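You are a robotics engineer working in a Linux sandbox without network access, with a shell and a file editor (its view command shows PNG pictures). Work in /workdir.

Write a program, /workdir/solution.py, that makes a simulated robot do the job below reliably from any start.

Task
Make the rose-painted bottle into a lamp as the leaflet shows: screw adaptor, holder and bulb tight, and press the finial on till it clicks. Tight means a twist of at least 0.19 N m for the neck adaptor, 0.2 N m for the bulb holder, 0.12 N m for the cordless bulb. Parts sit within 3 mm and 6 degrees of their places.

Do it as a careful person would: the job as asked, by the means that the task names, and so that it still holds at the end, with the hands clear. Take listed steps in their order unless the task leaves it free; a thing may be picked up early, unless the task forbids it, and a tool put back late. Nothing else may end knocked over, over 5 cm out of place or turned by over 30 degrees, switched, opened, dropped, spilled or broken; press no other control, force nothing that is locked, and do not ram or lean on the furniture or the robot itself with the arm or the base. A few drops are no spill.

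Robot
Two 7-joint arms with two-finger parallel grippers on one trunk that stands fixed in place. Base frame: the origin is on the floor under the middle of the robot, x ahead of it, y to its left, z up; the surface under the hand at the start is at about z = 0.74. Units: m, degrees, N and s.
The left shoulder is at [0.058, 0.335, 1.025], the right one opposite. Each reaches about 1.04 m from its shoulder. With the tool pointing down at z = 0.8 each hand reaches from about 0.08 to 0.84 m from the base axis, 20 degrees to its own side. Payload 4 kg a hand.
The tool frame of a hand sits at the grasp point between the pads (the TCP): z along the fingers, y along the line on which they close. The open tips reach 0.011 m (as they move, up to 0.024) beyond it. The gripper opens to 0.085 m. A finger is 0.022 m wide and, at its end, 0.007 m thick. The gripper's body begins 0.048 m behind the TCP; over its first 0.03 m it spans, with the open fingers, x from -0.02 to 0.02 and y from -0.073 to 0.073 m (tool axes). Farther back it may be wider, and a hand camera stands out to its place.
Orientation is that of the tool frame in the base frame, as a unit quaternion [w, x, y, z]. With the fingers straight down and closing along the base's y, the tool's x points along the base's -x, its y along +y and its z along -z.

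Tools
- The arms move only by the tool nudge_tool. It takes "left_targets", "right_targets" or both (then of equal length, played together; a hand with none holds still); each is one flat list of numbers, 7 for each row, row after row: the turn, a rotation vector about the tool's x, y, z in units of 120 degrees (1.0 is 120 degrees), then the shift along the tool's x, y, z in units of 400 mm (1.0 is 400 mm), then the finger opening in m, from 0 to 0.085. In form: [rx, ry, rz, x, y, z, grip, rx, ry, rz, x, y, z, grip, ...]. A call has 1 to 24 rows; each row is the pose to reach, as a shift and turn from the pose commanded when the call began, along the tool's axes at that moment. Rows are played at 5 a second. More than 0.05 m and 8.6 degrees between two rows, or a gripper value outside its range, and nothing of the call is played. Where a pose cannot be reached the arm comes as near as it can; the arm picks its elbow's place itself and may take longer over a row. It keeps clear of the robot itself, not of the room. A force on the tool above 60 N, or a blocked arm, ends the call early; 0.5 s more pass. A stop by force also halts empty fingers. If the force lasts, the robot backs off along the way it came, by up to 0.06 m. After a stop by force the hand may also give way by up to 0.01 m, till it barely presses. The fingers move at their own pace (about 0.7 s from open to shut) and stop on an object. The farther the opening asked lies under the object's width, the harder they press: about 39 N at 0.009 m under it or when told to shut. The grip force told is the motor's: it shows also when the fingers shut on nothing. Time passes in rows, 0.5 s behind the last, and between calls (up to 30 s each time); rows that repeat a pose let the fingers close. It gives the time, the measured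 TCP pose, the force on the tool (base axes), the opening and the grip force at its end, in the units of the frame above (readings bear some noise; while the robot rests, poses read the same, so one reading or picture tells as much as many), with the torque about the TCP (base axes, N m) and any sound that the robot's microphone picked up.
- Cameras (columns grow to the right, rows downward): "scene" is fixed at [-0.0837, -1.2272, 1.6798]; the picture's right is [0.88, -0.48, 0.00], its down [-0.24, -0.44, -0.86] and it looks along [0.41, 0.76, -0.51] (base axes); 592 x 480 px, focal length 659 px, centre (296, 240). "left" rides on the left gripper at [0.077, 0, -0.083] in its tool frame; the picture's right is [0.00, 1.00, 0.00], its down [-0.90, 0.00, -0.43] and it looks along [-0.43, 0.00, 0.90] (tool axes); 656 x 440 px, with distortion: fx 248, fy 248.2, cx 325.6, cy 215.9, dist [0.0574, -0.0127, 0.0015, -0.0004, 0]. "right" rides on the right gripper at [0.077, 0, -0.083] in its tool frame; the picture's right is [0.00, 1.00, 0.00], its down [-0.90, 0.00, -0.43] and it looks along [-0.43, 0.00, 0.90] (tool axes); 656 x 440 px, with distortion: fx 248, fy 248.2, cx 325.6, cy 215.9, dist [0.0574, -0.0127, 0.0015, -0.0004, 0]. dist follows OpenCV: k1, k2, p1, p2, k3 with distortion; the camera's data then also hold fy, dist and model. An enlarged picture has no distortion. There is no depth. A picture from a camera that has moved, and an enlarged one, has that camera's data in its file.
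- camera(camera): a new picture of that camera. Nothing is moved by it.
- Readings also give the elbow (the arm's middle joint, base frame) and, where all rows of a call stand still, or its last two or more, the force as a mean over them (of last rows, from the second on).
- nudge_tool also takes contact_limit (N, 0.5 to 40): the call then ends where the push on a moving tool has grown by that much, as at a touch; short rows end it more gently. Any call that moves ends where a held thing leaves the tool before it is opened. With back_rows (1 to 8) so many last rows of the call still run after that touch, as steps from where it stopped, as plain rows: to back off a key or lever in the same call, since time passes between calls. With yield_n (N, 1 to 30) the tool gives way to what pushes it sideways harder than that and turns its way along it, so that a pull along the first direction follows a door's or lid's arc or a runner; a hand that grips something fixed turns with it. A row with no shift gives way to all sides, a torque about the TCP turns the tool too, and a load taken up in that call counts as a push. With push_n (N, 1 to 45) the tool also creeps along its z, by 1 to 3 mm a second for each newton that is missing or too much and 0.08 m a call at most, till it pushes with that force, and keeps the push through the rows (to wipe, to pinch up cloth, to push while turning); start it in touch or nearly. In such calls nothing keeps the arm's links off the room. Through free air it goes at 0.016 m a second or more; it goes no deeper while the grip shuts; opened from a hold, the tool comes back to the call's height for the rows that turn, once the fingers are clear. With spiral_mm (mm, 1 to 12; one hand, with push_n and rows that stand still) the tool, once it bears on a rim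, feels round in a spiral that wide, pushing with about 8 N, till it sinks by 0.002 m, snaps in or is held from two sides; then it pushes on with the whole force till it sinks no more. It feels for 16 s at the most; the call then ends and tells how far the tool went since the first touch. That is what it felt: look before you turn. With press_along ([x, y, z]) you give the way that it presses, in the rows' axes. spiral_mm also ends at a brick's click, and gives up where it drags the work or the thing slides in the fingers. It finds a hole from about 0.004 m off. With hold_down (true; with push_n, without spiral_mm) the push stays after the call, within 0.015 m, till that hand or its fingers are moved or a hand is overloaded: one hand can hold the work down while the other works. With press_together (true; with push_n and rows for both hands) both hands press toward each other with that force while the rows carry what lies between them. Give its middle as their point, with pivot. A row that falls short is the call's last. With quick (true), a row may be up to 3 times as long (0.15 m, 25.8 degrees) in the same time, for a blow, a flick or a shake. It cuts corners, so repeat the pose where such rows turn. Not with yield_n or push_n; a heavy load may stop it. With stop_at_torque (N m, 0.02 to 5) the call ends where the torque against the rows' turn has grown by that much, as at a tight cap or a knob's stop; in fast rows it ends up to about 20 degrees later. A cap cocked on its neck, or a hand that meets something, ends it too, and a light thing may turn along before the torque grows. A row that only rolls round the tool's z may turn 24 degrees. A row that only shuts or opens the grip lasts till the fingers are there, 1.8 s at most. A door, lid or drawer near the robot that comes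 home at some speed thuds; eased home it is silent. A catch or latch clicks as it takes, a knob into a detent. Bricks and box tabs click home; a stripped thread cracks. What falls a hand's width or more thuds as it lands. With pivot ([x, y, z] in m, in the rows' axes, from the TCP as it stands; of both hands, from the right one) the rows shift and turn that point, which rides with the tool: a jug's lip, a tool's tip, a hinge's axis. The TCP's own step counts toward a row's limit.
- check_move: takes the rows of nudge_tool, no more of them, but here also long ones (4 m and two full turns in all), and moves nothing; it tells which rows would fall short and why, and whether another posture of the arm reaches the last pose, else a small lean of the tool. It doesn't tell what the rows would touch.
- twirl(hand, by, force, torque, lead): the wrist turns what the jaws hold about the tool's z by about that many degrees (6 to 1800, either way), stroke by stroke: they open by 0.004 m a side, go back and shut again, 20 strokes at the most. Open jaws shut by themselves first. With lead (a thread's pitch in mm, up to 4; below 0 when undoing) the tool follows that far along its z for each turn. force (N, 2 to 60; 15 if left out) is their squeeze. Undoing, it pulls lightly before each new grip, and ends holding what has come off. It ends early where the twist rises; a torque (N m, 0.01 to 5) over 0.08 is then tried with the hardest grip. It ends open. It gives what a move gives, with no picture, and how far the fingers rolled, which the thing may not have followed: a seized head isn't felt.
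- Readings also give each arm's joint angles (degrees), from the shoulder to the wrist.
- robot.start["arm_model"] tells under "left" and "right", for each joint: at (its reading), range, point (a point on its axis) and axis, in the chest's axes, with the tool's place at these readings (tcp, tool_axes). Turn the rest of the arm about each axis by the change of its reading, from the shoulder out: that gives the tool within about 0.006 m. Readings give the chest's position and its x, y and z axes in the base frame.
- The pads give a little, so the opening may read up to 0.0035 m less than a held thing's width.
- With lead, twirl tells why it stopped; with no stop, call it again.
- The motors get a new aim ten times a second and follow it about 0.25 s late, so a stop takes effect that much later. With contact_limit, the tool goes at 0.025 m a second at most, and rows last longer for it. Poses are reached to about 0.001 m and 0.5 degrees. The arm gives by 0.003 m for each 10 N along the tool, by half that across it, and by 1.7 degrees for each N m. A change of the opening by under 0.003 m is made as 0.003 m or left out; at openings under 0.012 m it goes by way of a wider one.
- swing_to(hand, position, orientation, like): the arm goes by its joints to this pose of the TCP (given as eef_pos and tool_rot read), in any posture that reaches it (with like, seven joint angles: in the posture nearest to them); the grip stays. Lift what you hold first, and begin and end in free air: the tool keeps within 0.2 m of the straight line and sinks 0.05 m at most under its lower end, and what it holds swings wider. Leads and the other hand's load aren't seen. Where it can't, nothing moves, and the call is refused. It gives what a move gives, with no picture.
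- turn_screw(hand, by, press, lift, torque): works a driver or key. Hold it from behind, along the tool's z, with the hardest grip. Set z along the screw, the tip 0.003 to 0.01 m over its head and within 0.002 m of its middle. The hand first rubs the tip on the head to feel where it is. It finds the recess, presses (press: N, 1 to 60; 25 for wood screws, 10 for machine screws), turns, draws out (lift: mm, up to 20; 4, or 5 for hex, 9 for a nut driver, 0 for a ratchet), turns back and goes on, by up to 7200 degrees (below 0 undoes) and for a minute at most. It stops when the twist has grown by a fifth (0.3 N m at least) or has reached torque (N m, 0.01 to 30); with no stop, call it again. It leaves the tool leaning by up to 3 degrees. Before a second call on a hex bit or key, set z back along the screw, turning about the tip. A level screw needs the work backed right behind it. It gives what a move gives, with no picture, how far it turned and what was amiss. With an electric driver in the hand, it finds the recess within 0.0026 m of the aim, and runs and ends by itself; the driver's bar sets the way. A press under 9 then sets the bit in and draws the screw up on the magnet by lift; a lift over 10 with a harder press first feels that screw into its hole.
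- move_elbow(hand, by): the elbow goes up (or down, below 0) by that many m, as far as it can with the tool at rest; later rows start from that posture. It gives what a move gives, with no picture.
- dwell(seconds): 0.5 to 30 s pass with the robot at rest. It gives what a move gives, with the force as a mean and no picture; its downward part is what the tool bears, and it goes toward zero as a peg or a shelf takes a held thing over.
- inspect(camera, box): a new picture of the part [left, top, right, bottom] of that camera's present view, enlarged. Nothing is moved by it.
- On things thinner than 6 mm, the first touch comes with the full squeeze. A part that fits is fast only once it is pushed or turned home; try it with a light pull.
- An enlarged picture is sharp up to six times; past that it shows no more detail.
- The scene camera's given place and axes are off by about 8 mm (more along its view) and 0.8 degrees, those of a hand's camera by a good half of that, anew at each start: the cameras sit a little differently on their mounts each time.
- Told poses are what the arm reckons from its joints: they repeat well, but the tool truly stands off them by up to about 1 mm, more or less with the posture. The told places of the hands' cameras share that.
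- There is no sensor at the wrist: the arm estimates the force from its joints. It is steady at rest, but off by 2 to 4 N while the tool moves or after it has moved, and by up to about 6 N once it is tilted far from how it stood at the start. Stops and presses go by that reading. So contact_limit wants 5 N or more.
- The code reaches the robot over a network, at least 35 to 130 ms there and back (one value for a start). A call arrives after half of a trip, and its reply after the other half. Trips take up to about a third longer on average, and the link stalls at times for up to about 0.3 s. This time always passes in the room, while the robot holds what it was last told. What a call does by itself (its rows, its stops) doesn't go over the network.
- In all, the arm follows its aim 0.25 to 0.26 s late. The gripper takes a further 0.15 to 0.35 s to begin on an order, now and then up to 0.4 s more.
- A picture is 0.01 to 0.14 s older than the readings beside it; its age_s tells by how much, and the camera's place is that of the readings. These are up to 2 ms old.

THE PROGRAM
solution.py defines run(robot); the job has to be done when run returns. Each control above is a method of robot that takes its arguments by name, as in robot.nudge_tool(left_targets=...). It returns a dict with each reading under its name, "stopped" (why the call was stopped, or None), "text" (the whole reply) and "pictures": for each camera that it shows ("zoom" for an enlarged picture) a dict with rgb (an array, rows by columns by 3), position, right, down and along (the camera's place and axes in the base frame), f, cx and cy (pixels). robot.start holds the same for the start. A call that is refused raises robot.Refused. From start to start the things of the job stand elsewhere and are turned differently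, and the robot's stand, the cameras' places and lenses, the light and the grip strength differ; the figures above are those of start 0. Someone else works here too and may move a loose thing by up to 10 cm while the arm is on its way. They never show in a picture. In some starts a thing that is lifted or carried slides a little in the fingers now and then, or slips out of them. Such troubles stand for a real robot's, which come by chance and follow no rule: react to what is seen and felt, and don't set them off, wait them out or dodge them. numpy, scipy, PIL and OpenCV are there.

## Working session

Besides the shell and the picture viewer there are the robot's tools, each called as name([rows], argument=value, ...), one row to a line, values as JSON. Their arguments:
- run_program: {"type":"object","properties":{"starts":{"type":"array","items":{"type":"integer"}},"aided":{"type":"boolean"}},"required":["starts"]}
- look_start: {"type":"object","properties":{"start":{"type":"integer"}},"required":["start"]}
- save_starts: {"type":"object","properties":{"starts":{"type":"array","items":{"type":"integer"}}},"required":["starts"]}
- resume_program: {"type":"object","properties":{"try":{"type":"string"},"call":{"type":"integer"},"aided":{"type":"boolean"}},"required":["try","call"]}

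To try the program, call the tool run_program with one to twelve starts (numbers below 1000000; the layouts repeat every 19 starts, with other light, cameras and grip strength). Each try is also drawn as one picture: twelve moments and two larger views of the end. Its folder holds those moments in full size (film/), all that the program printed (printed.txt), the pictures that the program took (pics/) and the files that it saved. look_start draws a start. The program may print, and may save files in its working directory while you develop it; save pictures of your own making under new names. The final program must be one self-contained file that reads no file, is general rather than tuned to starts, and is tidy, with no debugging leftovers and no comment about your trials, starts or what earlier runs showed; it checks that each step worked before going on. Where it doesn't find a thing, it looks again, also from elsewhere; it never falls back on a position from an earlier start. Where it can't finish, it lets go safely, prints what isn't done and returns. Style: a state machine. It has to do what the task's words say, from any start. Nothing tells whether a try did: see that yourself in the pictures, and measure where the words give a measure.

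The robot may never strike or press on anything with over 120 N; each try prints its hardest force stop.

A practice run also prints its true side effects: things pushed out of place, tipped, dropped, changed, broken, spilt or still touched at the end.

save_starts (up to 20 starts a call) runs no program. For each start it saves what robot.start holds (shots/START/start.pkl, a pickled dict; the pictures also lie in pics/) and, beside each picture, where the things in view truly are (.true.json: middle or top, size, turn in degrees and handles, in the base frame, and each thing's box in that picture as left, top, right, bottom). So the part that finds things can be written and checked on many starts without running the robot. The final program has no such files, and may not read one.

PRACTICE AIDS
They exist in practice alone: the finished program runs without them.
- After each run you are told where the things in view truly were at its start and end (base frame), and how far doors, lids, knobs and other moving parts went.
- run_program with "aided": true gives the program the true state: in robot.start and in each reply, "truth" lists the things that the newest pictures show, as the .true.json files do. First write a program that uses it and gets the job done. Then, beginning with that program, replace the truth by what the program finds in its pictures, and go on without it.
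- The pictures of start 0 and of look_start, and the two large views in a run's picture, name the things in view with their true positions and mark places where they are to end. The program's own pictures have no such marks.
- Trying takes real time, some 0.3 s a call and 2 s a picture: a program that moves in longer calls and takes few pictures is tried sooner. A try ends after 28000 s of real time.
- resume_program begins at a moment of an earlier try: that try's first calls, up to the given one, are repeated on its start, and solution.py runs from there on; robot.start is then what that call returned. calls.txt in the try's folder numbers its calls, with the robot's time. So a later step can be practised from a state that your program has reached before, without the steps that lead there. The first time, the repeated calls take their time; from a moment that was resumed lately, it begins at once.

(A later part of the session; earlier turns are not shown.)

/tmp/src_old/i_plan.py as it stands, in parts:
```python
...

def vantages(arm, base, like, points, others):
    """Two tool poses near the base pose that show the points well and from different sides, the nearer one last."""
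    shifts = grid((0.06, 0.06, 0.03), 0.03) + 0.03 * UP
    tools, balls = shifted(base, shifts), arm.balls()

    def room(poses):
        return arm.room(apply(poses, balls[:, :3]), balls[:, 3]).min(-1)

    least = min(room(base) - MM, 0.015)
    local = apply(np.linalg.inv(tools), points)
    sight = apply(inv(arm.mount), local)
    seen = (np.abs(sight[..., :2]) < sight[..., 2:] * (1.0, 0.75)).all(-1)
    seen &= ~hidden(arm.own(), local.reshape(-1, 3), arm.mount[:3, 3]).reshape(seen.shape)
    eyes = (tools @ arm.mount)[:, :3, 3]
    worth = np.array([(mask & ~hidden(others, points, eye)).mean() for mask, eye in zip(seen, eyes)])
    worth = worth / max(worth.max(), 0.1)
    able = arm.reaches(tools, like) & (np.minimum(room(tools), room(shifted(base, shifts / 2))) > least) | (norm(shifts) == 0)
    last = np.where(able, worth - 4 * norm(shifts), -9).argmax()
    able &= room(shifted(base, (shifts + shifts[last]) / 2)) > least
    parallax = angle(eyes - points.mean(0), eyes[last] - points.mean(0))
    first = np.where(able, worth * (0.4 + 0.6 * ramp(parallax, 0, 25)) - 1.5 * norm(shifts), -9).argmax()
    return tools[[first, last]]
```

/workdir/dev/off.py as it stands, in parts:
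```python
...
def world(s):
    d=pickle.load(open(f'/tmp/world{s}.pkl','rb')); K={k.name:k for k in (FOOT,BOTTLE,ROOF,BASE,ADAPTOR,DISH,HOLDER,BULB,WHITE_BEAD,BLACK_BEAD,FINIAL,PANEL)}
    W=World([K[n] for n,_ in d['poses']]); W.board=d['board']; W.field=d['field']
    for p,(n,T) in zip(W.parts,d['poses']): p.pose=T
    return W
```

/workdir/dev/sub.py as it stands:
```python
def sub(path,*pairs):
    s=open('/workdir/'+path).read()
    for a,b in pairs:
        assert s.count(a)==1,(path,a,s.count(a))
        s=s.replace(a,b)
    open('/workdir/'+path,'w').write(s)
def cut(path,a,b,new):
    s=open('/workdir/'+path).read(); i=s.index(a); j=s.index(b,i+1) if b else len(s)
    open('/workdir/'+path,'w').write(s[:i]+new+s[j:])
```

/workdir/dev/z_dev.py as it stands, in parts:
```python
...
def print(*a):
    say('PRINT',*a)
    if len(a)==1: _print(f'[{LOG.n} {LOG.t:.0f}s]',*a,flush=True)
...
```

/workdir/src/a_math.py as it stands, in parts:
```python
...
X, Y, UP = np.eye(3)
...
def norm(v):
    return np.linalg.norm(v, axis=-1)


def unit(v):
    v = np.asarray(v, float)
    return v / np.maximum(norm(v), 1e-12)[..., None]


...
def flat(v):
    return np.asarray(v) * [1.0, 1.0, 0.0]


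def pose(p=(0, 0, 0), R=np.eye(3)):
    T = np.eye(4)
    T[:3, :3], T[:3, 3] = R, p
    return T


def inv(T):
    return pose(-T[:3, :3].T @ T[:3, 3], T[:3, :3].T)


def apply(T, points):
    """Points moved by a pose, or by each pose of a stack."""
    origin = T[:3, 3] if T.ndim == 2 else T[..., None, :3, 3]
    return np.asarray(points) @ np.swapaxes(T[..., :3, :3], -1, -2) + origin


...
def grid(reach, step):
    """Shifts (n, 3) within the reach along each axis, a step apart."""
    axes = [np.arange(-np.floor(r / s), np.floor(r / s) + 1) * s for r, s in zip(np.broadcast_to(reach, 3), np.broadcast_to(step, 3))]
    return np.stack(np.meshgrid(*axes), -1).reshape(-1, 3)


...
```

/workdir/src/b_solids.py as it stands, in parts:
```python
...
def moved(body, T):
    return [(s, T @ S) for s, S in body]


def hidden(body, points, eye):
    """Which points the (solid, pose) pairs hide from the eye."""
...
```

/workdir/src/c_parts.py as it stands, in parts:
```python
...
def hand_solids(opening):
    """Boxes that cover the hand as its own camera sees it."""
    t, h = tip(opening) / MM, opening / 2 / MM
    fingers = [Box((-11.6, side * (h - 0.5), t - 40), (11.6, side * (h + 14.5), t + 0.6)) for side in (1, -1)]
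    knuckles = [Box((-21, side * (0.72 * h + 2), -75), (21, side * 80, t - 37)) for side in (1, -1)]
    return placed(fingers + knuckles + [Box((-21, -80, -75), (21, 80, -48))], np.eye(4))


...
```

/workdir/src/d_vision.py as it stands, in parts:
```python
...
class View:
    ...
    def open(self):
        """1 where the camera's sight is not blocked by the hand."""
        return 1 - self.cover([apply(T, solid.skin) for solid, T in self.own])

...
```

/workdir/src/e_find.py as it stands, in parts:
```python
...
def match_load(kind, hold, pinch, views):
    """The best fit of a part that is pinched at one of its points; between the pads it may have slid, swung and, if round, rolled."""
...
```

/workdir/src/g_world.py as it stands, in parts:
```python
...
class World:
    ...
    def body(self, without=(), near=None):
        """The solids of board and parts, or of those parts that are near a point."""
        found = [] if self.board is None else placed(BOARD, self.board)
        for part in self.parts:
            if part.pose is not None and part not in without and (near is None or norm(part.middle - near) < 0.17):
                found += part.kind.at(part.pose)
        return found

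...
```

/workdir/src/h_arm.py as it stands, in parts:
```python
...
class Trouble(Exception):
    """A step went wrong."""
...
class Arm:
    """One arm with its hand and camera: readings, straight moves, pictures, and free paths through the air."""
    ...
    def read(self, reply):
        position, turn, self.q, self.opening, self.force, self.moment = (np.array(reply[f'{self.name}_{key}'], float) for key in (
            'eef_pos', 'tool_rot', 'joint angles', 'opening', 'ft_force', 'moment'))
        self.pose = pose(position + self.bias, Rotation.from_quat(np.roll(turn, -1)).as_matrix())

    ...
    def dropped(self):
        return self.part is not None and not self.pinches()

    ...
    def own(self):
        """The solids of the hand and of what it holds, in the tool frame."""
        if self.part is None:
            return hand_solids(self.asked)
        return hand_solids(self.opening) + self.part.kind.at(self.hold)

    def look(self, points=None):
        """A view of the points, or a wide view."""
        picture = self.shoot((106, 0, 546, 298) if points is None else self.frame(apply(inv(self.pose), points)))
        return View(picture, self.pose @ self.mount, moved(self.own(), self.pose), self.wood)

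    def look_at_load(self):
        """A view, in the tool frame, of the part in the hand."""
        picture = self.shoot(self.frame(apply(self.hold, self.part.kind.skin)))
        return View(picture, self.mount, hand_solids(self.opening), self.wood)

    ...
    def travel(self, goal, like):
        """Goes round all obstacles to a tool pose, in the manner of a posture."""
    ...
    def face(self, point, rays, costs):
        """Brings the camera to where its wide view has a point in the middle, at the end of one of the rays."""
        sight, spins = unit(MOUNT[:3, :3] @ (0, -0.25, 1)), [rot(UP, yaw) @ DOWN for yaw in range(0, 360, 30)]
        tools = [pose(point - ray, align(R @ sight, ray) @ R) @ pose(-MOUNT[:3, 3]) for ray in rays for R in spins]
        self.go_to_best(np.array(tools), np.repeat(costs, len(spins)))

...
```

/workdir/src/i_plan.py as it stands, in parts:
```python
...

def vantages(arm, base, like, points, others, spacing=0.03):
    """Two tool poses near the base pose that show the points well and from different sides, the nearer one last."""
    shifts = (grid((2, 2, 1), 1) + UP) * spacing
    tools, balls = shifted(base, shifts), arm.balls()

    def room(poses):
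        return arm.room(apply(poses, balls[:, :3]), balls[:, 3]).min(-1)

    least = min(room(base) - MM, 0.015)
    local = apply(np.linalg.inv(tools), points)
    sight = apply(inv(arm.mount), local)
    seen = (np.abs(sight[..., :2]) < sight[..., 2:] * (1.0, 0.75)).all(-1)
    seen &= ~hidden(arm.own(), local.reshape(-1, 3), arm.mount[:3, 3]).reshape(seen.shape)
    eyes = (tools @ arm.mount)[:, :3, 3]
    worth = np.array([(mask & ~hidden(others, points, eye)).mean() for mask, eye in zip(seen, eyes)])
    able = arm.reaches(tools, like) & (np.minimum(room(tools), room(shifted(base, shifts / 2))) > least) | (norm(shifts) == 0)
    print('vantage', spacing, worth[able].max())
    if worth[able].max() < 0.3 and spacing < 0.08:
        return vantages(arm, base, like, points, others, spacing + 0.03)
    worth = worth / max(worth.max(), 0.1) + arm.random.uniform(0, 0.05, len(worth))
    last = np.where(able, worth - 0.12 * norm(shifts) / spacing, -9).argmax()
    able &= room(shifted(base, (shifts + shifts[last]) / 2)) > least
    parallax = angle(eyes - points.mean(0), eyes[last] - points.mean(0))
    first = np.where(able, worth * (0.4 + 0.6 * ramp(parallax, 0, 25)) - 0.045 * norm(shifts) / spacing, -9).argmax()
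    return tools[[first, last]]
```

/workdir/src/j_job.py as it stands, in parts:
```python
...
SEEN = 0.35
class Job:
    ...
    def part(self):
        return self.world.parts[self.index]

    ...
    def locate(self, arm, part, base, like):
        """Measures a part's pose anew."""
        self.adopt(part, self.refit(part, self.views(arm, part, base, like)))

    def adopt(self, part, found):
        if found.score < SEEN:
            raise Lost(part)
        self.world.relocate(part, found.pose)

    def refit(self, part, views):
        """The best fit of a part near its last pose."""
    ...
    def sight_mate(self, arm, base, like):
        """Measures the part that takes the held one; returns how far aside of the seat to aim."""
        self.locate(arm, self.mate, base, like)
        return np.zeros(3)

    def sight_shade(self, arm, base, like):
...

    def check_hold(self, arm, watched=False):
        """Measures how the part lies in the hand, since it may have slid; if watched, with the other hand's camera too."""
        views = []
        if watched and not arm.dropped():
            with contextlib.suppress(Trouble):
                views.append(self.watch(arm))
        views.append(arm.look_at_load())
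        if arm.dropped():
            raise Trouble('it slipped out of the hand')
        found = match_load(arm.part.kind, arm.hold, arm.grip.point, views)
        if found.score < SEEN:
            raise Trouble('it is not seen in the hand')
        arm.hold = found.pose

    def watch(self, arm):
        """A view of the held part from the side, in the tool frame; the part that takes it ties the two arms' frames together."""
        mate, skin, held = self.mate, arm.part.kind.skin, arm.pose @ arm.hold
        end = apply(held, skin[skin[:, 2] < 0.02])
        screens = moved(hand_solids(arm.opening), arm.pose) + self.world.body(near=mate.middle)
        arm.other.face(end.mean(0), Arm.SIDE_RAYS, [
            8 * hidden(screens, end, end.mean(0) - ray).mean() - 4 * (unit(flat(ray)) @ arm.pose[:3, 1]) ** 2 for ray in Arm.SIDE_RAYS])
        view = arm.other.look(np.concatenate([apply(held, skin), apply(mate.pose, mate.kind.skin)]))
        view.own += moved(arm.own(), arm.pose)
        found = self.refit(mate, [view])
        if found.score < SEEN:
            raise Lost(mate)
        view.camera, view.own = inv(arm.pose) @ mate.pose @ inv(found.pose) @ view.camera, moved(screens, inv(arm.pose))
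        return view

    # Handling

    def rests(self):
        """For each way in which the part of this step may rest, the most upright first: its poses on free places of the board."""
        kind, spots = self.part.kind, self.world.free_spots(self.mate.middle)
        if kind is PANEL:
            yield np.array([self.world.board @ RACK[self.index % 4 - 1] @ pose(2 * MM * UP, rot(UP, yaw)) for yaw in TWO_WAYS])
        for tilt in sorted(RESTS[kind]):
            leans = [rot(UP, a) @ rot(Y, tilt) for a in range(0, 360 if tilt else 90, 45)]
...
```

```bash
cd /workdir && cat dev/z_dev.py dev/ref.py dev/sub.py dev/l.sh dev/build.py dev/v.py; cat dev/exp.py
```

```text
# ======== DEV ONLY ========
import pickle, time, base64, zlib, traceback, os
np.set_printoptions(precision=2, suppress=True, linewidth=200)
class Log:
    def __init__(s, robot):
        s.r=robot; s.start=robot.start; s.Refused=robot.Refused; s.n=SNAP['n'] if SNAP else 0; s.t=0; s.truth=[]; s.recent=[]; s.pics=0; s.wait=0
    def __getattr__(s, name):
        def f(**kw):
            t0=time.time(); s.n+=1
            try: r=getattr(s.r,name)(**kw); s.wait+=time.time()-t0
            except s.Refused as e:
                s.n-=1; say('REFUSED',name,e,{k:np.round(v,3).tolist() if isinstance(v,list) else v for k,v in kw.items()},[a.q.tolist() for a in JOB[0].arms]); raise
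            s.t=r.get('t',s.t)
            if r.get('truth'): s.truth=r['truth']; s.recent=r['truth'] if name=='inspect' else s.recent
            if name in('inspect','camera'): s.pics+=1
            extra=[l for l in r['text'].split('\n') if l and not l.startswith(('t:','left_','right_','chest','stopped','truth')) and 'joints allow' not in l] if name not in('inspect','camera') else []
            if r.get('stopped') or extra or VERBOSE:
                h=kw.get('hand') or kw.get('camera') or ('left' if 'left_targets' in kw else 'right')
                say(name,h,'STOP' if r.get('stopped') else '',(r.get('stopped') or '')[:150],extra,r.get(h+'_eef_pos'),'F',r.get(h+'_ft_force'),'M',r.get(h+'_moment'),'o',r.get(h+'_opening'))
            return r
        return f
VERBOSE=False
_print=print
def say(*a):
    with open('log.txt','a') as f: _print(f'[{LOG.n} {LOG.t:.0f}s]',*[round(float(x),2) if isinstance(x,float) else x for x in a],file=f)
def print(*a):
    say('PRINT',*a)
    if len(a)==1: _print(f'[{LOG.n} {LOG.t:.0f}s]',*a,flush=True)
def overlay(view,body,others=()):
    im=(255*(view.rgb/255.)**0.7).astype(np.uint8); pts,n,rim=contour(body,view,others,300)
    for p,r in zip(view.project(pts),rim): cv2.circle(im,(int(round(p[0])),int(round(p[1]))),1,(255,0,0) if r else (0,255,255),-1)
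    return im
def save(name,ims): cv2.imwrite(f'o{LOG.n:04d}_{name.replace(" ","_")}.jpg',np.hstack(ims)[...,::-1])
def true_of(kind,p):
    c=[t for t in LOG.truth if kind.name.split()[-1] in t['name'].split()[-1]]
    if not c: return ''
    t=min(c,key=lambda t:norm(p-t['centre'])); return f"true-fit {(t['centre']-p)*1e3} tilt {t['tilt']} yaw {t['yaw']}"
_match=match; LAST={}
def match(kind,starts,views,slack,tilt,reach,others=(),held=False):
    f=_match(kind,starts,views,slack,tilt,reach,others,held); LAST.update(kind=kind,views=views,others=others,fit=f,start=starts[0],all=LAST.get('all',[])[-3:]+[f]); return f
def wrap(cls,name,after):
    old=getattr(cls,name)
    def new(self,*a,**k):
        before=dict(hold=a[0].hold if a and isinstance(a[0],Arm) else None)
        try: r=old(self,*a,**k)
        except Trouble:
            after(self,None,before,*a); raise
        after(self,r,before,*a); return r
    setattr(cls,name,new)
def after_refit(job,f,b,part,views):
    others=job.world.body([part],part.middle)
    m=apply(f.pose,part.kind.middle); d=(m-part.middle)*1e3
    say(' fit',part.kind.name,len(views),'score',f.score,f.points,'moved',d,'tilt',angle(f.pose[:3,2],UP),'yaw',bearing(f.pose[:3,0]),'spread',f.spread*1e3,true_of(part.kind,m))
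    save(part.kind.name,[overlay(v,part.kind.at(f.pose),others) for v in views])
    if KEEP or f.score<0.5: pickle.dump(dict(kind=part.kind.name,pose=f.pose,start=part.pose,index=job.world.parts.index(part),poses=[(p.pose,p.mounted) for p in job.world.parts],board=job.world.board,own=[[(type(s).__name__,s.low,s.high,T) for s,T in v.own] for v in views],held=[(a.part.kind.name,a.hold) for a in job.arms if a.part],views=[(v.rgb,v.f,v.centre,v.camera,v.wood) for v in views],truth=LOG.truth),open(f'v{LOG.n:04d}_{job.world.parts.index(part)}.pkl','wb'))
def after_hold(job,r,b,arm):
    if arm.dropped(): return say(' hold DROPPED',float(arm.opening)*1e3)
    k=LAST['kind']; f=next((f for f in LAST['all'] if f.pose is arm.hold),LAST['fit']); d=(apply(f.pose,k.middle)-apply(b['hold'],k.middle))*1e3
    say(' hold',k.name,len(LAST['views']),'score',f.score,f.points,'moved',d,'turned',rotvec(f.pose[:3,:3]@b['hold'][:3,:3].T),'o',float(arm.opening)*1e3,'middle',apply(f.pose,k.middle)*1e3)
    save('hold_'+k.name,[overlay(v,k.at(f.pose)) for v in LAST['views']])
    if KEEP or f.score<0.6 or norm(d)>1.5 or len(LAST['views'])>1: pickle.dump(dict(kind=k.name,pose=f.pose,start=b['hold'],opening=arm.opening,pinch=arm.grip.point,views=[(v.rgb,v.f,v.centre,v.camera,v.wood) for v in LAST['views']]),open(f'h{LOG.n:04d}.pkl','wb'))
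_search=search
def search(kind,views,world,low,high,tilt,count=8):
    t0=time.time(); f=_search(kind,views,world,low,high,tilt,count)
    if world.parts and JOB[0].troubles or f.score<0.65:
        say(' search',kind.name,tilt,'score',float(f.score),None if f.pose is None else (apply(f.pose,kind.middle)*1e3,angle(f.pose[:3,2],UP)),'cpu',time.time()-t0)
        if f.pose is not None and JOB[0].troubles: save(f'search_{kind.name}_{tilt}',[overlay(v,kind.at(f.pose)) for v in views[-3:]])
    return f
JOB=[None]
KEEP=False
wrap(Job,'refit',after_refit); wrap(Job,'check_hold',after_hold)
_best=best_way
def best_way(arms,part,*a,**k):
    t0=time.time(); w=_best(arms,part,*a,**k)
    if w.arm: T=part.pose@w.tool; say(' way',part.kind.name,w.arm.name,'cost',float(w.cost),'lean',float(angle(T[:3,2],-UP)),'tilt',float(angle(w.tool[:3,2],-UP)*np.sign(w.tool[2,0]+1e-6)),'q',w.q.round(),'cpu',time.time()-t0)
    return w
_cal=calibrate
def calibrate(p,o):
    M,g,s=_cal(p,o); F=inv(MOUNT)@M; say(' calibrate',s,np.radians(rotvec(F[:3,:3]))*1e3,F[:3,3]*1e3); return M,g,s
_route=Arm.route
def route(self,goal):
    t0=time.time(); r=_route(self,goal)
    if len(r)>2 or time.time()-t0>1: say(' route',self.name,len(r),'cpu',time.time()-t0)
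    return r
Arm.route=route
ALL=GRIPS+[s.thread.grip for s in STEPS if s.thread]+[STEADY_GRIP]+PRESS_GRIPS+SHIFT_GRIPS
def snapshot(job,state):
    W=job.world; arm=lambda a:None if a is None else job.arms.index(a)
    plain={k:v for k,v in vars(job).items() if k not in('robot','world','arms','arm','missing') and not callable(v)}
    d=dict(n=LOG.n,sounds=W.sounds,state=state,plain=plain,arm=arm(job.arm),missing=None if job.missing is None else W.parts.index(job.missing),board=W.board,
        heights=(W.field<0).sum(2).astype(np.uint8),parts=[{k:v for k,v in vars(p).items() if k!='kind'} for p in W.parts],
        arms=[dict(q=a.q,pose=a.pose,opening=a.opening,mount=a.mount,wood=a.wood,bias=a.bias,asked=a.asked,grip=None if a.grip is None else ALL.index(a.grip),hold=a.hold,part=None if a.part is None else W.parts.index(a.part)) for a in job.arms],
        start={**{k:v for k,v in LOG.start.items() if k not in('pictures','truth','text')},'pictures':{h:{**{k:v for k,v in LOG.start['pictures'][h].items()},'rgb':np.zeros((440,656,3),np.uint8)} for h in('left','right')}})
    open(f's{LOG.n:04d}_{job.index}_{state}.snap','wb').write(zlib.compress(pickle.dumps(d)))
def restore(job,d):
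    W=job.world
    if 'helper' in d:
        for i,a in enumerate(d['arms']): a['asked']=a['grip']; a['grip']=d['grip']+(d['grip']>10) if a['part'] is not None else None
        for p,v in zip(W.parts,d['parts']):
            if v['pose'] is not None and p.kind in(PANEL,BASE): v['pose']=v['pose']@pose(R=rot(UP,90))
        d['parts'][-1]['mounted']=True; d['missing']=None
    vars(job).update(d['plain']); job.arm=job.arms[d['arm'] or 0]; W.board=d['board']; W.sounds=d.get('sounds',''); job.missing=None if d['missing'] is None else W.parts[d['missing']]
    solid=np.arange(W.CELLS[2])<d['heights'][...,None]; W.field=(ndimage.distance_transform_edt(~solid)-ndimage.distance_transform_edt(solid))*W.STEP
    for p,v in zip(W.parts,d['parts']): vars(p).update(v)
    for a,v in zip(job.arms,d['arms']): vars(a).update(v); a.part=None if v['part'] is None else W.parts[v['part']]; a.grip=None if v['grip'] is None else ALL[v['grip']]
def report(job):
    T={t['name']+str(t['centre']):t for t in LOG.recent}.values()
    for t in T: say('TRUE',t['name'],t['centre'],t.get('yaw'),t.get('tilt'))
def experiment(job): return 'go on'
STOP_AT=None
def run(robot):
    global LOG
    LOG=Log(robot); t0=time.time()
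    if SNAP: LOG.start=SNAP['start']
    job=JOB[0]=Job(LOG); first=SNAP['state'] if SNAP else 'survey'
    if SNAP: restore(job,SNAP); job.arms[0].call('dwell',seconds=0.5)
    def staged(name,old):
        def new():
            if LOG.n and (not SNAP or LOG.n>SNAP['n']+1): snapshot(job,name)
            if STOP_AT==(job.index,name): return None
            say('==',name,job.index,job.part.kind.name if job.index<len(STEPS) else '',f'real {time.time()-t0:.0f} wait {LOG.wait:.0f}')
            try: r=old()
            except ValueError: say(traceback.format_exc()); raise
            if name=='survey': say('parts',[(p.kind.name,p.middle.round(3).tolist() if p.pose is not None else None) for p in job.world.parts if p.kind is not PANEL])
            return r
        return new
    for name in STATES: setattr(job,name,staged(name,getattr(job,name)))
    if first!='survey': job.survey=getattr(job,first)
    try:
        if experiment(job)=='go on': job.run()
    except Exception: traceback.print_exc(file=__import__('sys').stdout)
    if LOG.start.get('truth') is not None or LOG.truth: report(job)
    print(f'END index {job.index} real {time.time()-t0:.0f} wait {LOG.wait:.0f} pics {LOG.pics}')
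STATES=[n for n in('survey','find','pick','place','screw','press','check','recover','finish','centre','find_lamp','set_down','give_up') if hasattr(Job,n)]
exec(open('/workdir/dev/prof.py').read())
def pk(run,name):
    d=pickle.load(open(glob.glob(f'/workdir/runs/{run}*/{name}.pkl')[0],'rb')); V=[]
    for rgb,f,c,cam,wood in d['views']:
        v=View(dict(rgb=rgb,f=f,cx=c[0]+.5,cy=c[1]+.5),cam,hand_solids(d['opening']) if 'opening' in d else (),wood); V.append(v)
    return d,V
import zlib
def snap(run,pat): return pickle.loads(zlib.decompress(open(sorted(glob.glob(f'/workdir/runs/{run}*/{pat}'))[0],'rb').read()))
def raw(run,k,hand,S=None):
    S=S or snap(run,'s*.snap'); a=S['arms'][hand=='left']
    p=loadpic(sorted(glob.glob(f'/workdir/runs/{run}*/pics/*zoom.png'))[k][:-4]); return View(p,told(p)@inv(MOUNT)@a['mount'],(),a['wood'])
class Fake:
    Refused=KeyError
    def __init__(s,start): s.start=start
ALL=GRIPS+[s.thread.grip for s in STEPS if s.thread]+[STEADY_GRIP]+PRESS_GRIPS+SHIFT_GRIPS
def restore(job,d):
    W=job.world
    if 'helper' in d:
        for i,a in enumerate(d['arms']): a['asked']=a['grip']; a['grip']=d['grip']+(d['grip']>10) if a['part'] is not None else None
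        for p,v in zip(W.parts,d['parts']):
            if v['pose'] is not None and p.kind in(PANEL,BASE): v['pose']=v['pose']@pose(R=rot(UP,90))
        d['parts'][-1]['mounted']=True; d['missing']=None
    vars(job).update(d['plain']); job.arm=job.arms[d['arm'] or 0]; W.board=d['board']; job.missing=None if d['missing'] is None else W.parts[d['missing']]
    solid=np.arange(W.CELLS[2])<d['heights'][...,None]; W.field=(ndimage.distance_transform_edt(~solid)-ndimage.distance_transform_edt(solid))*W.STEP
    for p,v in zip(W.parts,d['parts']): vars(p).update(v)
    for a,v in zip(job.arms,d['arms']): vars(a).update(v); a.part=None if v['part'] is None else W.parts[v['part']]; a.grip=None if v['grip'] is None else ALL[v['grip']]
def job_of(run,pat):
    d=snap(run,pat); job=Job(Fake(d['start'])); restore(job,d); return job
def callview(run,call,job=None,hand=None):
    """the View of inspect call number `call`"""
    F=sorted(glob.glob(f'/workdir/runs/{run}*/pics/*_zoom.png'),key=lambda f:int(os.path.basename(f).split('_')[0])); I=inspects(run,0,9999); p=loadpic(F[I.index(call)-len(I)][:-4])
    snaps=sorted(glob.glob(f'/workdir/runs/{run}*/s*.snap')); job=job or job_of(run,os.path.basename([s for s in snaps if int(os.path.basename(s)[1:5])<call][-1]))
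    tool=told(p)@inv(MOUNT); a=job.arms[(hand or p['camera'])=='left'] if (hand or 'camera' in p) else job.arm
    return View(p,tool@a.mount,moved(a.own(),tool),a.wood)
def inspects(run,a,b): return [int(l.split()[0]) for l in open(glob.glob(f'/workdir/runs/{run}*/calls.txt')[0]) if 'inspect' in l and a<=int(l.split()[0])<=b]
def sub(path,*pairs):
    s=open('/workdir/'+path).read()
    for a,b in pairs:
        assert s.count(a)==1,(path,a,s.count(a))
        s=s.replace(a,b)
    open('/workdir/'+path,'w').write(s)
def cut(path,a,b,new):
    s=open('/workdir/'+path).read(); i=s.index(a); j=s.index(b,i+1) if b else len(s)
    open('/workdir/'+path,'w').write(s[:i]+new+s[j:])
#!/bin/bash
cat /workdir/runs/$1*/log.txt | grep -v ' route' | sed 's/the force on the tool changed by as much as was asked; the commanded pose now lies on the row.s line[^[]*//' | cut -c1-${2:-230}
"""build.py [final] [snap=PATH] [x=FILE] [stop=INDEX,STATE] [set=CODE]"""
import sys,glob,base64
a=dict((x.split('=',1)+[''])[:2] for x in sys.argv[1:])
s='\n\n'.join(open(f).read().rstrip('\n')+'\n' for f in sorted(glob.glob('/workdir/src/*.py')))
if 'final' not in a:
    s+=open('/workdir/dev/z_dev.py').read()
    if 'snap' in a:
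        f=glob.glob(a['snap']); assert len(f)==1,f
        s+=f"\nSNAP=pickle.loads(zlib.decompress(base64.b64decode({base64.b64encode(open(f[0],'rb').read())!r})))\n"; print(f[0])
    else: s+='\nSNAP=None\n'
    if 'x' in a: s+=open(a['x']).read()
    if 'stop' in a: i,n=a['stop'].split(','); s+=f"\nSTOP_AT=({i},{n!r})\n"
    if 'set' in a: s+='\n'+a['set']+'\n'
open('/workdir/solution.py','w').write(s); compile(s,'solution.py','exec'); print(len(s.split('\n')),'lines')
import sys,glob,cv2,numpy as np
# v.py run pattern... : stack overlays into view/a.png
run=glob.glob(f'/workdir/runs/{sys.argv[1]}*')[0]; sc=float(sys.argv[2]); tiles=[]
for p in sys.argv[3:]:
    for f in sorted(glob.glob(f'{run}/{p}')):
        im=cv2.imread(f)
        for x in range(0,im.shape[1],656):
            t=im[:,x:x+656].copy(); cv2.putText(t,f.split('/')[-1][:28],(4,22),0,0.75,(0,255,255),2); tiles.append(cv2.resize(t,(int(656*sc),int(444*sc)),interpolation=cv2.INTER_AREA))
cols=min(len(tiles),int(1500/(656*sc)))
while len(tiles)%cols: tiles.append(np.zeros_like(tiles[0]))
cv2.imwrite('/workdir/view/a.png',np.vstack([np.hstack(tiles[i:i+cols]) for i in range(0,len(tiles),cols)]))
_ch=Job.check_hold
def ch(self,arm,watched=None): return _ch(self,arm,watched=watched is not None)
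Job.check_hold=ch
```

```bash
cd /workdir && dev/l.sh 036_start9 200 | head -70; ls runs/036_start9 | head -50
```

```text
[0 0s] == survey 0 bottle real 0 wait 0
[6 7s]  calibrate 0.93 [ 5.37  3.17 -2.05] [-1.32  2.12 -1.98]
[21 28s]  calibrate 0.94 [-0.14  2.48  0.35] [-0.05  4.49  7.06]
[30 40s]  search bottle 0 score 0.25 (array([ 661.79, -455.86,  815.87]), np.float64(1.876397567475942)) cpu 0.74
[30 40s] parts [('bottle', [0.791, 0.259, 0.769]), ('neck adaptor', [0.437, -0.066, 0.763]), ('dish', [0.65, -0.223, 0.755]), ('black bead', [0.413, 0.063, 0.755]), ('white bead', [0.391, -0.243, 0.75
[30 40s] == pick 0 bottle real 60 wait 45
[30 40s]  way bottle left cost 2.82 lean 20.34 tilt 90.0 q [ -7.  77. -20.  18.  -0.  86.   0.] cpu 0.34
[38 64s]  fit bottle 2 score 0.92 184 moved [-0.68  0.15  0.35] tilt 89.82 yaw -87.69 spread 0.33 true-fit [-0.7  -0.67 -0.4 ] tilt 90 yaw -89.0
[38 64s]  way bottle left cost 2.35 lean 15.0 tilt 90.0 q [ -5.  74. -21.  23.   5.  83.  -2.] cpu 0.37
[43 70s] PRINT grasp 57.6 [ 0.3 -0.9 -1.4]
[46 73s]  hold bottle 1 score 0.89 162 moved [-0.11 -0.42  0.45] turned [-0.04 -1.21 -0.09] o 57.6 middle [12.7  -0.05  2.67]
[46 73s] == place 0 bottle real 94 wait 78
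[54 86s]  fit foot 2 score 0.0 0 moved [0. 0. 0.] tilt 0.0 yaw 0.0 spread 1000.0 true-fit [-0.5  -0.04  0.  ] tilt 0 yaw 77.0
[54 86s] PRINT step 1: the foot is not where it was
[54 86s] == recover 0 bottle real 116 wait 99
[54 86s] == find_lamp 0 bottle real 116 wait 99
[66 110s]  search foot 0 score 0.94 (array([629.55,  34.54, 764.63]), np.float64(0.6092862708915845)) cpu 0.23
[66 110s] == recover 0 bottle real 153 wait 135
[66 110s] == place 0 bottle real 153 wait 135
[68 117s] REFUSED swing_to it found no way there; nothing moved {'hand': 'left', 'position': [0.557, -0.064, 1.012], 'like': [-9.317, 71.455, -47.243, 63.946, -43.196, 74.068, 126.352], 'orientation':
[76 128s]  fit foot 2 score 0.0 0 moved [0. 0. 0.] tilt 0.0 yaw 0.0 spread 1000.0 true-fit [ 0.45 -0.54  0.  ] tilt 0 yaw 77.0
[76 128s] PRINT step 1: the foot is not where it was
[76 128s] == recover 0 bottle real 182 wait 162
[76 128s] == find_lamp 0 bottle real 182 wait 162
[88 149s]  search foot 0 score 0.92 (array([629.24,  34.78, 764.09]), np.float64(0.48883754686697883)) cpu 0.23
[88 149s] == recover 0 bottle real 216 wait 196
[88 149s] == place 0 bottle real 216 wait 196
[97 167s]  fit foot 2 score 0.0 0 moved [0. 0. 0.] tilt 0.0 yaw 0.0 spread 1000.0 true-fit [ 0.76 -0.78  0.  ] tilt 0 yaw 77.0
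[97 167s] PRINT step 1: the foot is not where it was
[97 167s] == recover 0 bottle real 244 wait 223
[97 167s] == find_lamp 0 bottle real 244 wait 223
[109 189s]  search foot 0 score 0.91 (array([629.23,  34.74, 764.04]), np.float64(0.5450780583482019)) cpu 0.23
[109 189s] == recover 0 bottle real 279 wait 256
[109 189s] == place 0 bottle real 279 wait 256
[118 206s]  fit foot 2 score 0.0 0 moved [0. 0. 0.] tilt 0.0 yaw 0.0 spread 1000.0 true-fit [ 0.77 -0.74  0.  ] tilt 0 yaw 77.0
[118 206s] PRINT step 1: the foot is not where it was
[118 206s] == recover 0 bottle real 307 wait 283
[118 206s] == find_lamp 0 bottle real 307 wait 283
[130 230s]  search foot 0 score 0.94 (array([629.31,  34.5 , 764.49]), np.float64(0.621558958381294)) cpu 0.23
[130 230s] == recover 0 bottle real 343 wait 319
[130 230s] == place 0 bottle real 343 wait 319
[139 247s]  fit foot 2 score 0.0 0 moved [0. 0. 0.] tilt 0.0 yaw 0.0 spread 1000.0 true-fit [ 0.69 -0.5   0.  ] tilt 0 yaw 77.0
[139 247s] PRINT step 1: the foot is not where it was
[139 247s] == recover 0 bottle real 373 wait 348
[139 247s] == find_lamp 0 bottle real 373 wait 348
[151 270s]  search foot 0 score 0.92 (array([629.24,  34.71, 763.85]), np.float64(0.6768655456237128)) cpu 0.23
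[151 270s] == recover 0 bottle real 409 wait 383
[151 270s] == set_down 0 bottle real 409 wait 383
[151 270s] PRINT step 1: no way to set it down
[151 270s] == recover 0 bottle real 409 wait 383
[151 270s] == place 0 bottle real 409 wait 383
[160 288s]  fit foot 2 score 0.0 0 moved [0. 0. 0.] tilt 0.0 yaw 0.0 spread 1000.0 true-fit [ 0.76 -0.71  0.  ] tilt 0 yaw 77.0
[160 288s] PRINT step 1: the foot is not where it was
[160 288s] == recover 0 bottle real 439 wait 412
[160 288s] == find_lamp 0 bottle real 439 wait 412
[172 310s]  search foot 0 score 0.94 (array([629.29,  34.51, 764.4 ]), np.float64(0.6050734531222772)) cpu 0.25
[172 310s] == recover 0 bottle real 471 wait 443
[172 310s] == place 0 bottle real 472 wait 443
[174 317s] REFUSED swing_to it found no way there; nothing moved {'hand': 'left', 'position': [0.458, -0.04, 0.957], 'like': [-0.072, 75.229, -27.467, 65.938, -53.888, 97.359, 137.05], 'orientation': 
[175 321s] REFUSED swing_to it found no way there; nothing moved {'hand': 'left', 'position': [0.458, -0.04, 0.957], 'like': [-0.072, 75.229, -27.467, 65.938, -53.888, 97.359, 137.05], 'orientation': 
[176 323s] REFUSED swing_to it found no way there; nothing moved {'hand': 'left', 'position': [0.458, -0.04, 0.957], 'like': [-0.072, 75.229, -27.467, 65.938, -53.888, 97.359, 137.05], 'orientation': 
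[184 330s]  fit foot 2 score 0.0 0 moved [0. 0. 0.] tilt 0.0 yaw 0.0 spread 1000.0 true-fit [ 0.71 -0.51  0.  ] tilt 0 yaw 77.0
[184 330s] PRINT step 1: the foot is not where it was
[184 330s] == recover 0 bottle real 502 wait 472
[184 330s] == find_lamp 0 bottle real 502 wait 472
[196 354s]  search foot 0 score 0.94 (array([629.35,  34.64, 764.43]), np.float64(0.5362261083533111)) cpu 0.3
[196 354s] == recover 0 bottle real 539 wait 507
[196 354s] == place 0 bottle real 539 wait 507
[205 371s]  fit foot 2 score 0.0 0 moved [0. 0. 0.] tilt 0.0 yaw 0.0 spread 1000.0 true-fit [ 0.65 -0.64  0.  ] tilt 0 yaw 77.0
[205 371s] PRINT step 1: the foot is not where it was
calls.txt
film
film.png
log.txt
o0038_bottle.jpg
o0046_hold_bottle.jpg
o0054_foot.jpg
o0066_search_foot_0.jpg
o0076_foot.jpg
o0088_search_foot_0.jpg
o0097_foot.jpg
o0109_search_foot_0.jpg
o0118_foot.jpg
o0130_search_foot_0.jpg
o0139_foot.jpg
o0151_search_foot_0.jpg
o0160_foot.jpg
o0172_search_foot_0.jpg
o0184_foot.jpg
o0196_search_foot_0.jpg
o0205_foot.jpg
pics
printed.txt
s0030_0_pick.snap
s0046_0_place.snap
s0054_0_find_lamp.snap
s0054_0_recover.snap
s0066_0_place.snap
s0066_0_recover.snap
s0076_0_find_lamp.snap
s0076_0_recover.snap
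s0088_0_place.snap
s0088_0_recover.snap
s0097_0_find_lamp.snap
s0097_0_recover.snap
s0109_0_place.snap
s0109_0_recover.snap
s0118_0_find_lamp.snap
s0118_0_recover.snap
s0130_0_place.snap
s0130_0_recover.snap
s0139_0_find_lamp.snap
s0139_0_recover.snap
s0151_0_place.snap
s0151_0_recover.snap
s0151_0_set_down.snap
s0160_0_find_lamp.snap
s0160_0_recover.snap
s0172_0_place.snap
s0172_0_recover.snap
```

```bash
cd /workdir && cat > /tmp/e.py <<'E'
exec(open('/workdir/dev/sub.py').read())
sub('src/i_plan.py',
("def vantages(arm, base, like, points, others, spacing=0.03):","def vantages(arm, base, like, points, others):"),
("shifts = (grid((2, 2, 1), 1) + UP) * spacing","shifts = grid((0.06, 0.06, 0.03), 0.03) + 0.03 * UP"),
("""    print('vantage', spacing, worth[able].max())
    if worth[able].max() < 0.3 and spacing < 0.08:
        return vantages(arm, base, like, points, others, spacing + 0.03)
""",""),
("worth - 0.12 * norm(shifts) / spacing","worth - 4 * norm(shifts)"),
("- 0.045 * norm(shifts) / spacing","- 1.5 * norm(shifts)"))
sub('src/j_job.py',
('''        """Measures the part that takes the held one; returns how far aside of the seat to aim."""
        self.locate(arm, self.mate, base, like)
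        return np.zeros(3)
''','''        """Measures the part that takes the held one, with the other hand's camera if the load blocks the view;
        returns how far aside of the seat to aim."""
        found = self.refit(self.mate, self.views(arm, self.mate, base, like))
        if found.score < SEEN:
            arm.travel(base, like)
            found = self.refit(self.mate, [self.watch(arm)])
        self.adopt(self.mate, found)
        return np.zeros(3)
'''))
cut('src/j_job.py','    def check_hold(self','    # Handling','''    def check_hold(self, arm, watched=False):
        """Measures how the part lies in the hand, since it may have slid. If watched, the other hand's camera helps,
        and the part that takes the held one ties the frames of the two arms together."""
        views = []
        if watched and not arm.dropped():
            with contextlib.suppress(Trouble):
                view = self.watch(arm)
                found = self.refit(self.mate, [view])
                if found.score > SEEN:
                    view.camera = inv(arm.pose) @ self.mate.pose @ inv(found.pose) @ view.camera
                    view.own = hand_solids(arm.opening) + moved(self.world.body(near=self.mate.middle), inv(arm.pose))
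                    views.append(view)
        views.append(arm.look_at_load())
        if arm.dropped():
            raise Trouble('it slipped out of the hand')
        found = match_load(arm.part.kind, arm.hold, arm.grip.point, views)
        if found.score < SEEN:
            raise Trouble('it is not seen in the hand')
        arm.hold = found.pose

    def watch(self, arm):
        """The other hand's view, from the side, of the held part and of the part that takes it."""
        mate, skin, held = self.mate, arm.part.kind.skin, arm.pose @ arm.hold
        end = apply(held, skin[skin[:, 2] < 0.02])
        screens = moved(hand_solids(arm.opening), arm.pose) + self.world.body(near=mate.middle)
        arm.other.face(end.mean(0), Arm.SIDE_RAYS, [
            8 * hidden(screens, end, end.mean(0) - ray).mean() - 4 * (unit(flat(ray)) @ arm.pose[:3, 1]) ** 2 for ray in Arm.SIDE_RAYS])
        view = arm.other.look(np.concatenate([apply(held, skin), apply(mate.pose, mate.kind.skin)]))
        view.own += moved(arm.own(), arm.pose)
        return view

''')
E
python /tmp/e.py && python dev/build.py snap=runs/036_start9/s0046_0_place.snap stop=1,pick
```

```text
runs/036_start9/s0046_0_place.snap
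2089 lines
```

resume_program(try="036_start9", call=46, aided=true)

```text
start 9: the program ran to its end; ended at 113 s after 28 calls; force stops 0; side effects: none; picture: runs/037_start9/film.png
truly, at the start (base frame, m): lamp foot middle [0.63, 0.034, 0.763], turned 77.0 degrees; lamp bottle middle [0.79, 0.258, 0.769], turned -89.0 degrees; brass dish middle [0.65, -0.223, 0.753], turned 68.0 degrees; wooden bead middle [0.593, 0.133, 0.755], turned -40.0 degrees; wooden bead middle [0.391, -0.243, 0.755], turned 140.0 degrees; wooden bead middle [0.412, 0.063, 0.755], turned -40.0 degrees; shade base middle [0.432, 0.384, 0.758], turned -83.0 degrees; shade panel middle [0.481, -0.265, 0.796], turned -90.0 degrees; shade panel middle [0.517, -0.265, 0.796], turned -90.0 degrees; shade panel middle [0.553, -0.265, 0.796], turned -90.0 degrees; shade panel middle [0.589, -0.265, 0.796], turned -90.0 degrees; shade roof middle [0.565, 0.35, 0.769], turned -90.0 degrees; neck adaptor middle [0.436, -0.066, 0.762], turned 73.0 degrees; bulb holder middle [0.459, -0.19, 0.766], turned -95.0 degrees; cordless bulb middle [0.502, -0.105, 0.762], turned 112.0 degrees; finial middle [0.444, 0.203, 0.759], turned 33.0 degrees
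truly, at the end (base frame, m): lamp foot middle [0.63, 0.034, 0.763], turned 77.0 degrees; lamp bottle middle [0.63, 0.033, 0.836], turned -165.0 degrees; brass dish middle [0.65, -0.223, 0.753], turned 68.0 degrees; wooden bead middle [0.593, 0.133, 0.755], turned -40.0 degrees; wooden bead middle [0.391, -0.243, 0.755], turned 140.0 degrees; wooden bead middle [0.412, 0.063, 0.755], turned -40.0 degrees; shade base middle [0.432, 0.384, 0.758], turned -83.0 degrees; shade panel middle [0.481, -0.265, 0.796], turned -90.0 degrees; shade panel middle [0.517, -0.265, 0.796], turned -90.0 degrees; shade panel middle [0.553, -0.265, 0.796], turned -90.0 degrees; shade panel middle [0.589, -0.265, 0.796], turned -90.0 degrees; shade roof middle [0.565, 0.35, 0.769], turned -90.0 degrees; neck adaptor middle [0.436, -0.066, 0.762], turned 73.0 degrees; bulb holder middle [0.459, -0.19, 0.766], turned -95.0 degrees; cordless bulb middle [0.502, -0.105, 0.762], turned 112.0 degrees; finial middle [0.444, 0.203, 0.759], turned 33.0 degrees
[74 113s] END index 1 real 69 wait 67 pics 5
```

```bash
cd /workdir && dev/l.sh 037_start9 220; python dev/v.py 037_start9 0.6 'o*.jpg'
```

```text
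[47 74s] == place 0 bottle real 2 wait 2
[55 89s]  fit foot 2 score 0.0 0 moved [0. 0. 0.] tilt 0.0 yaw 0.0 spread 1000.0 true-fit [-0.5  -0.04  0.  ] tilt 0 yaw 77.0
[60 98s]  fit foot 1 score 0.9 121 moved [0.   1.3  0.96] tilt 0.06 yaw 0.14 spread 0.73 true-fit [-0.5  -1.34 -0.96] tilt 0 yaw 77.0
[63 100s]  hold bottle 1 score 0.79 163 moved [0.03 0.01 0.2 ] turned [-0.19 -0.45  0.01] o 57.6 middle [12.73 -0.05  2.87]
[68 106s] PRINT entry 12.41 16.0 [ 1.3  0.6 -2.9]
[70 109s] PRINT rest -1.4 0.0 [-0.2  0.5  1.7]
[72 112s] == check 0 bottle real 67 wait 65
[74 113s]  fit bottle 1 score 0.83 78 moved [ 0.34 -1.39 -0.49] tilt 0.06 yaw -90.24 spread 0.73 true-fit [-0.84 -0.96  0.49] tilt 0 yaw -165.0
[74 113s] PRINT check 0.83 [ 1.4   0.42 -0.49] 0.06
[74 113s] TRUE lamp foot [0.63, 0.034, 0.763] 77.0 0
[74 113s] TRUE lamp bottle [0.63, 0.033, 0.836] -165.0 0
[74 113s] TRUE brass dish [0.65, -0.223, 0.753] 68.0 0
[74 113s] TRUE wooden bead [0.593, 0.133, 0.755] -40.0 0
[74 113s] TRUE wooden bead [0.391, -0.243, 0.755] 140.0 0
[74 113s] TRUE wooden bead [0.412, 0.063, 0.755] -40.0 0
[74 113s] TRUE shade base [0.432, 0.384, 0.758] -83.0 0
[74 113s] TRUE shade panel [0.481, -0.265, 0.796] -90.0 0
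[74 113s] TRUE shade panel [0.517, -0.265, 0.796] -90.0 0
[74 113s] TRUE shade panel [0.553, -0.265, 0.796] -90.0 0
[74 113s] TRUE shade panel [0.589, -0.265, 0.796] -90.0 0
[74 113s] TRUE shade roof [0.565, 0.35, 0.769] -90.0 0
[74 113s] TRUE neck adaptor [0.436, -0.066, 0.762] 73.0 101
[74 113s] TRUE bulb holder [0.459, -0.19, 0.766] -95.0 0
[74 113s] TRUE cordless bulb [0.502, -0.105, 0.762] 112.0 72
[74 113s] TRUE finial [0.444, 0.203, 0.759] 33.0 90
[74 113s] PRINT END index 1 real 69 wait 67 pics 5
```

View /workdir/view/a.png

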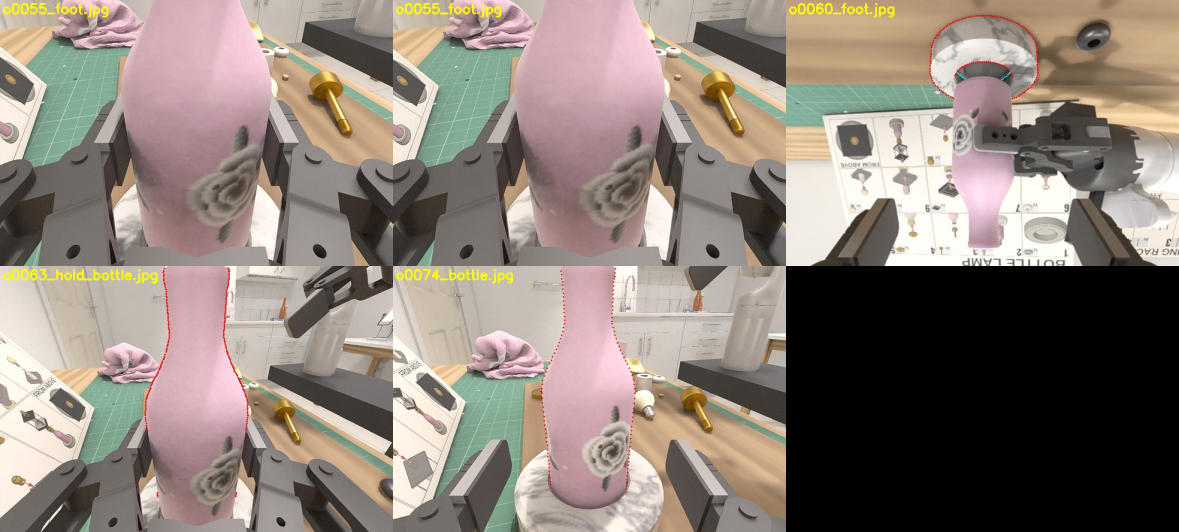

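```bash
cd /workdir && python dev/build.py
```

```text
2087 lines
```

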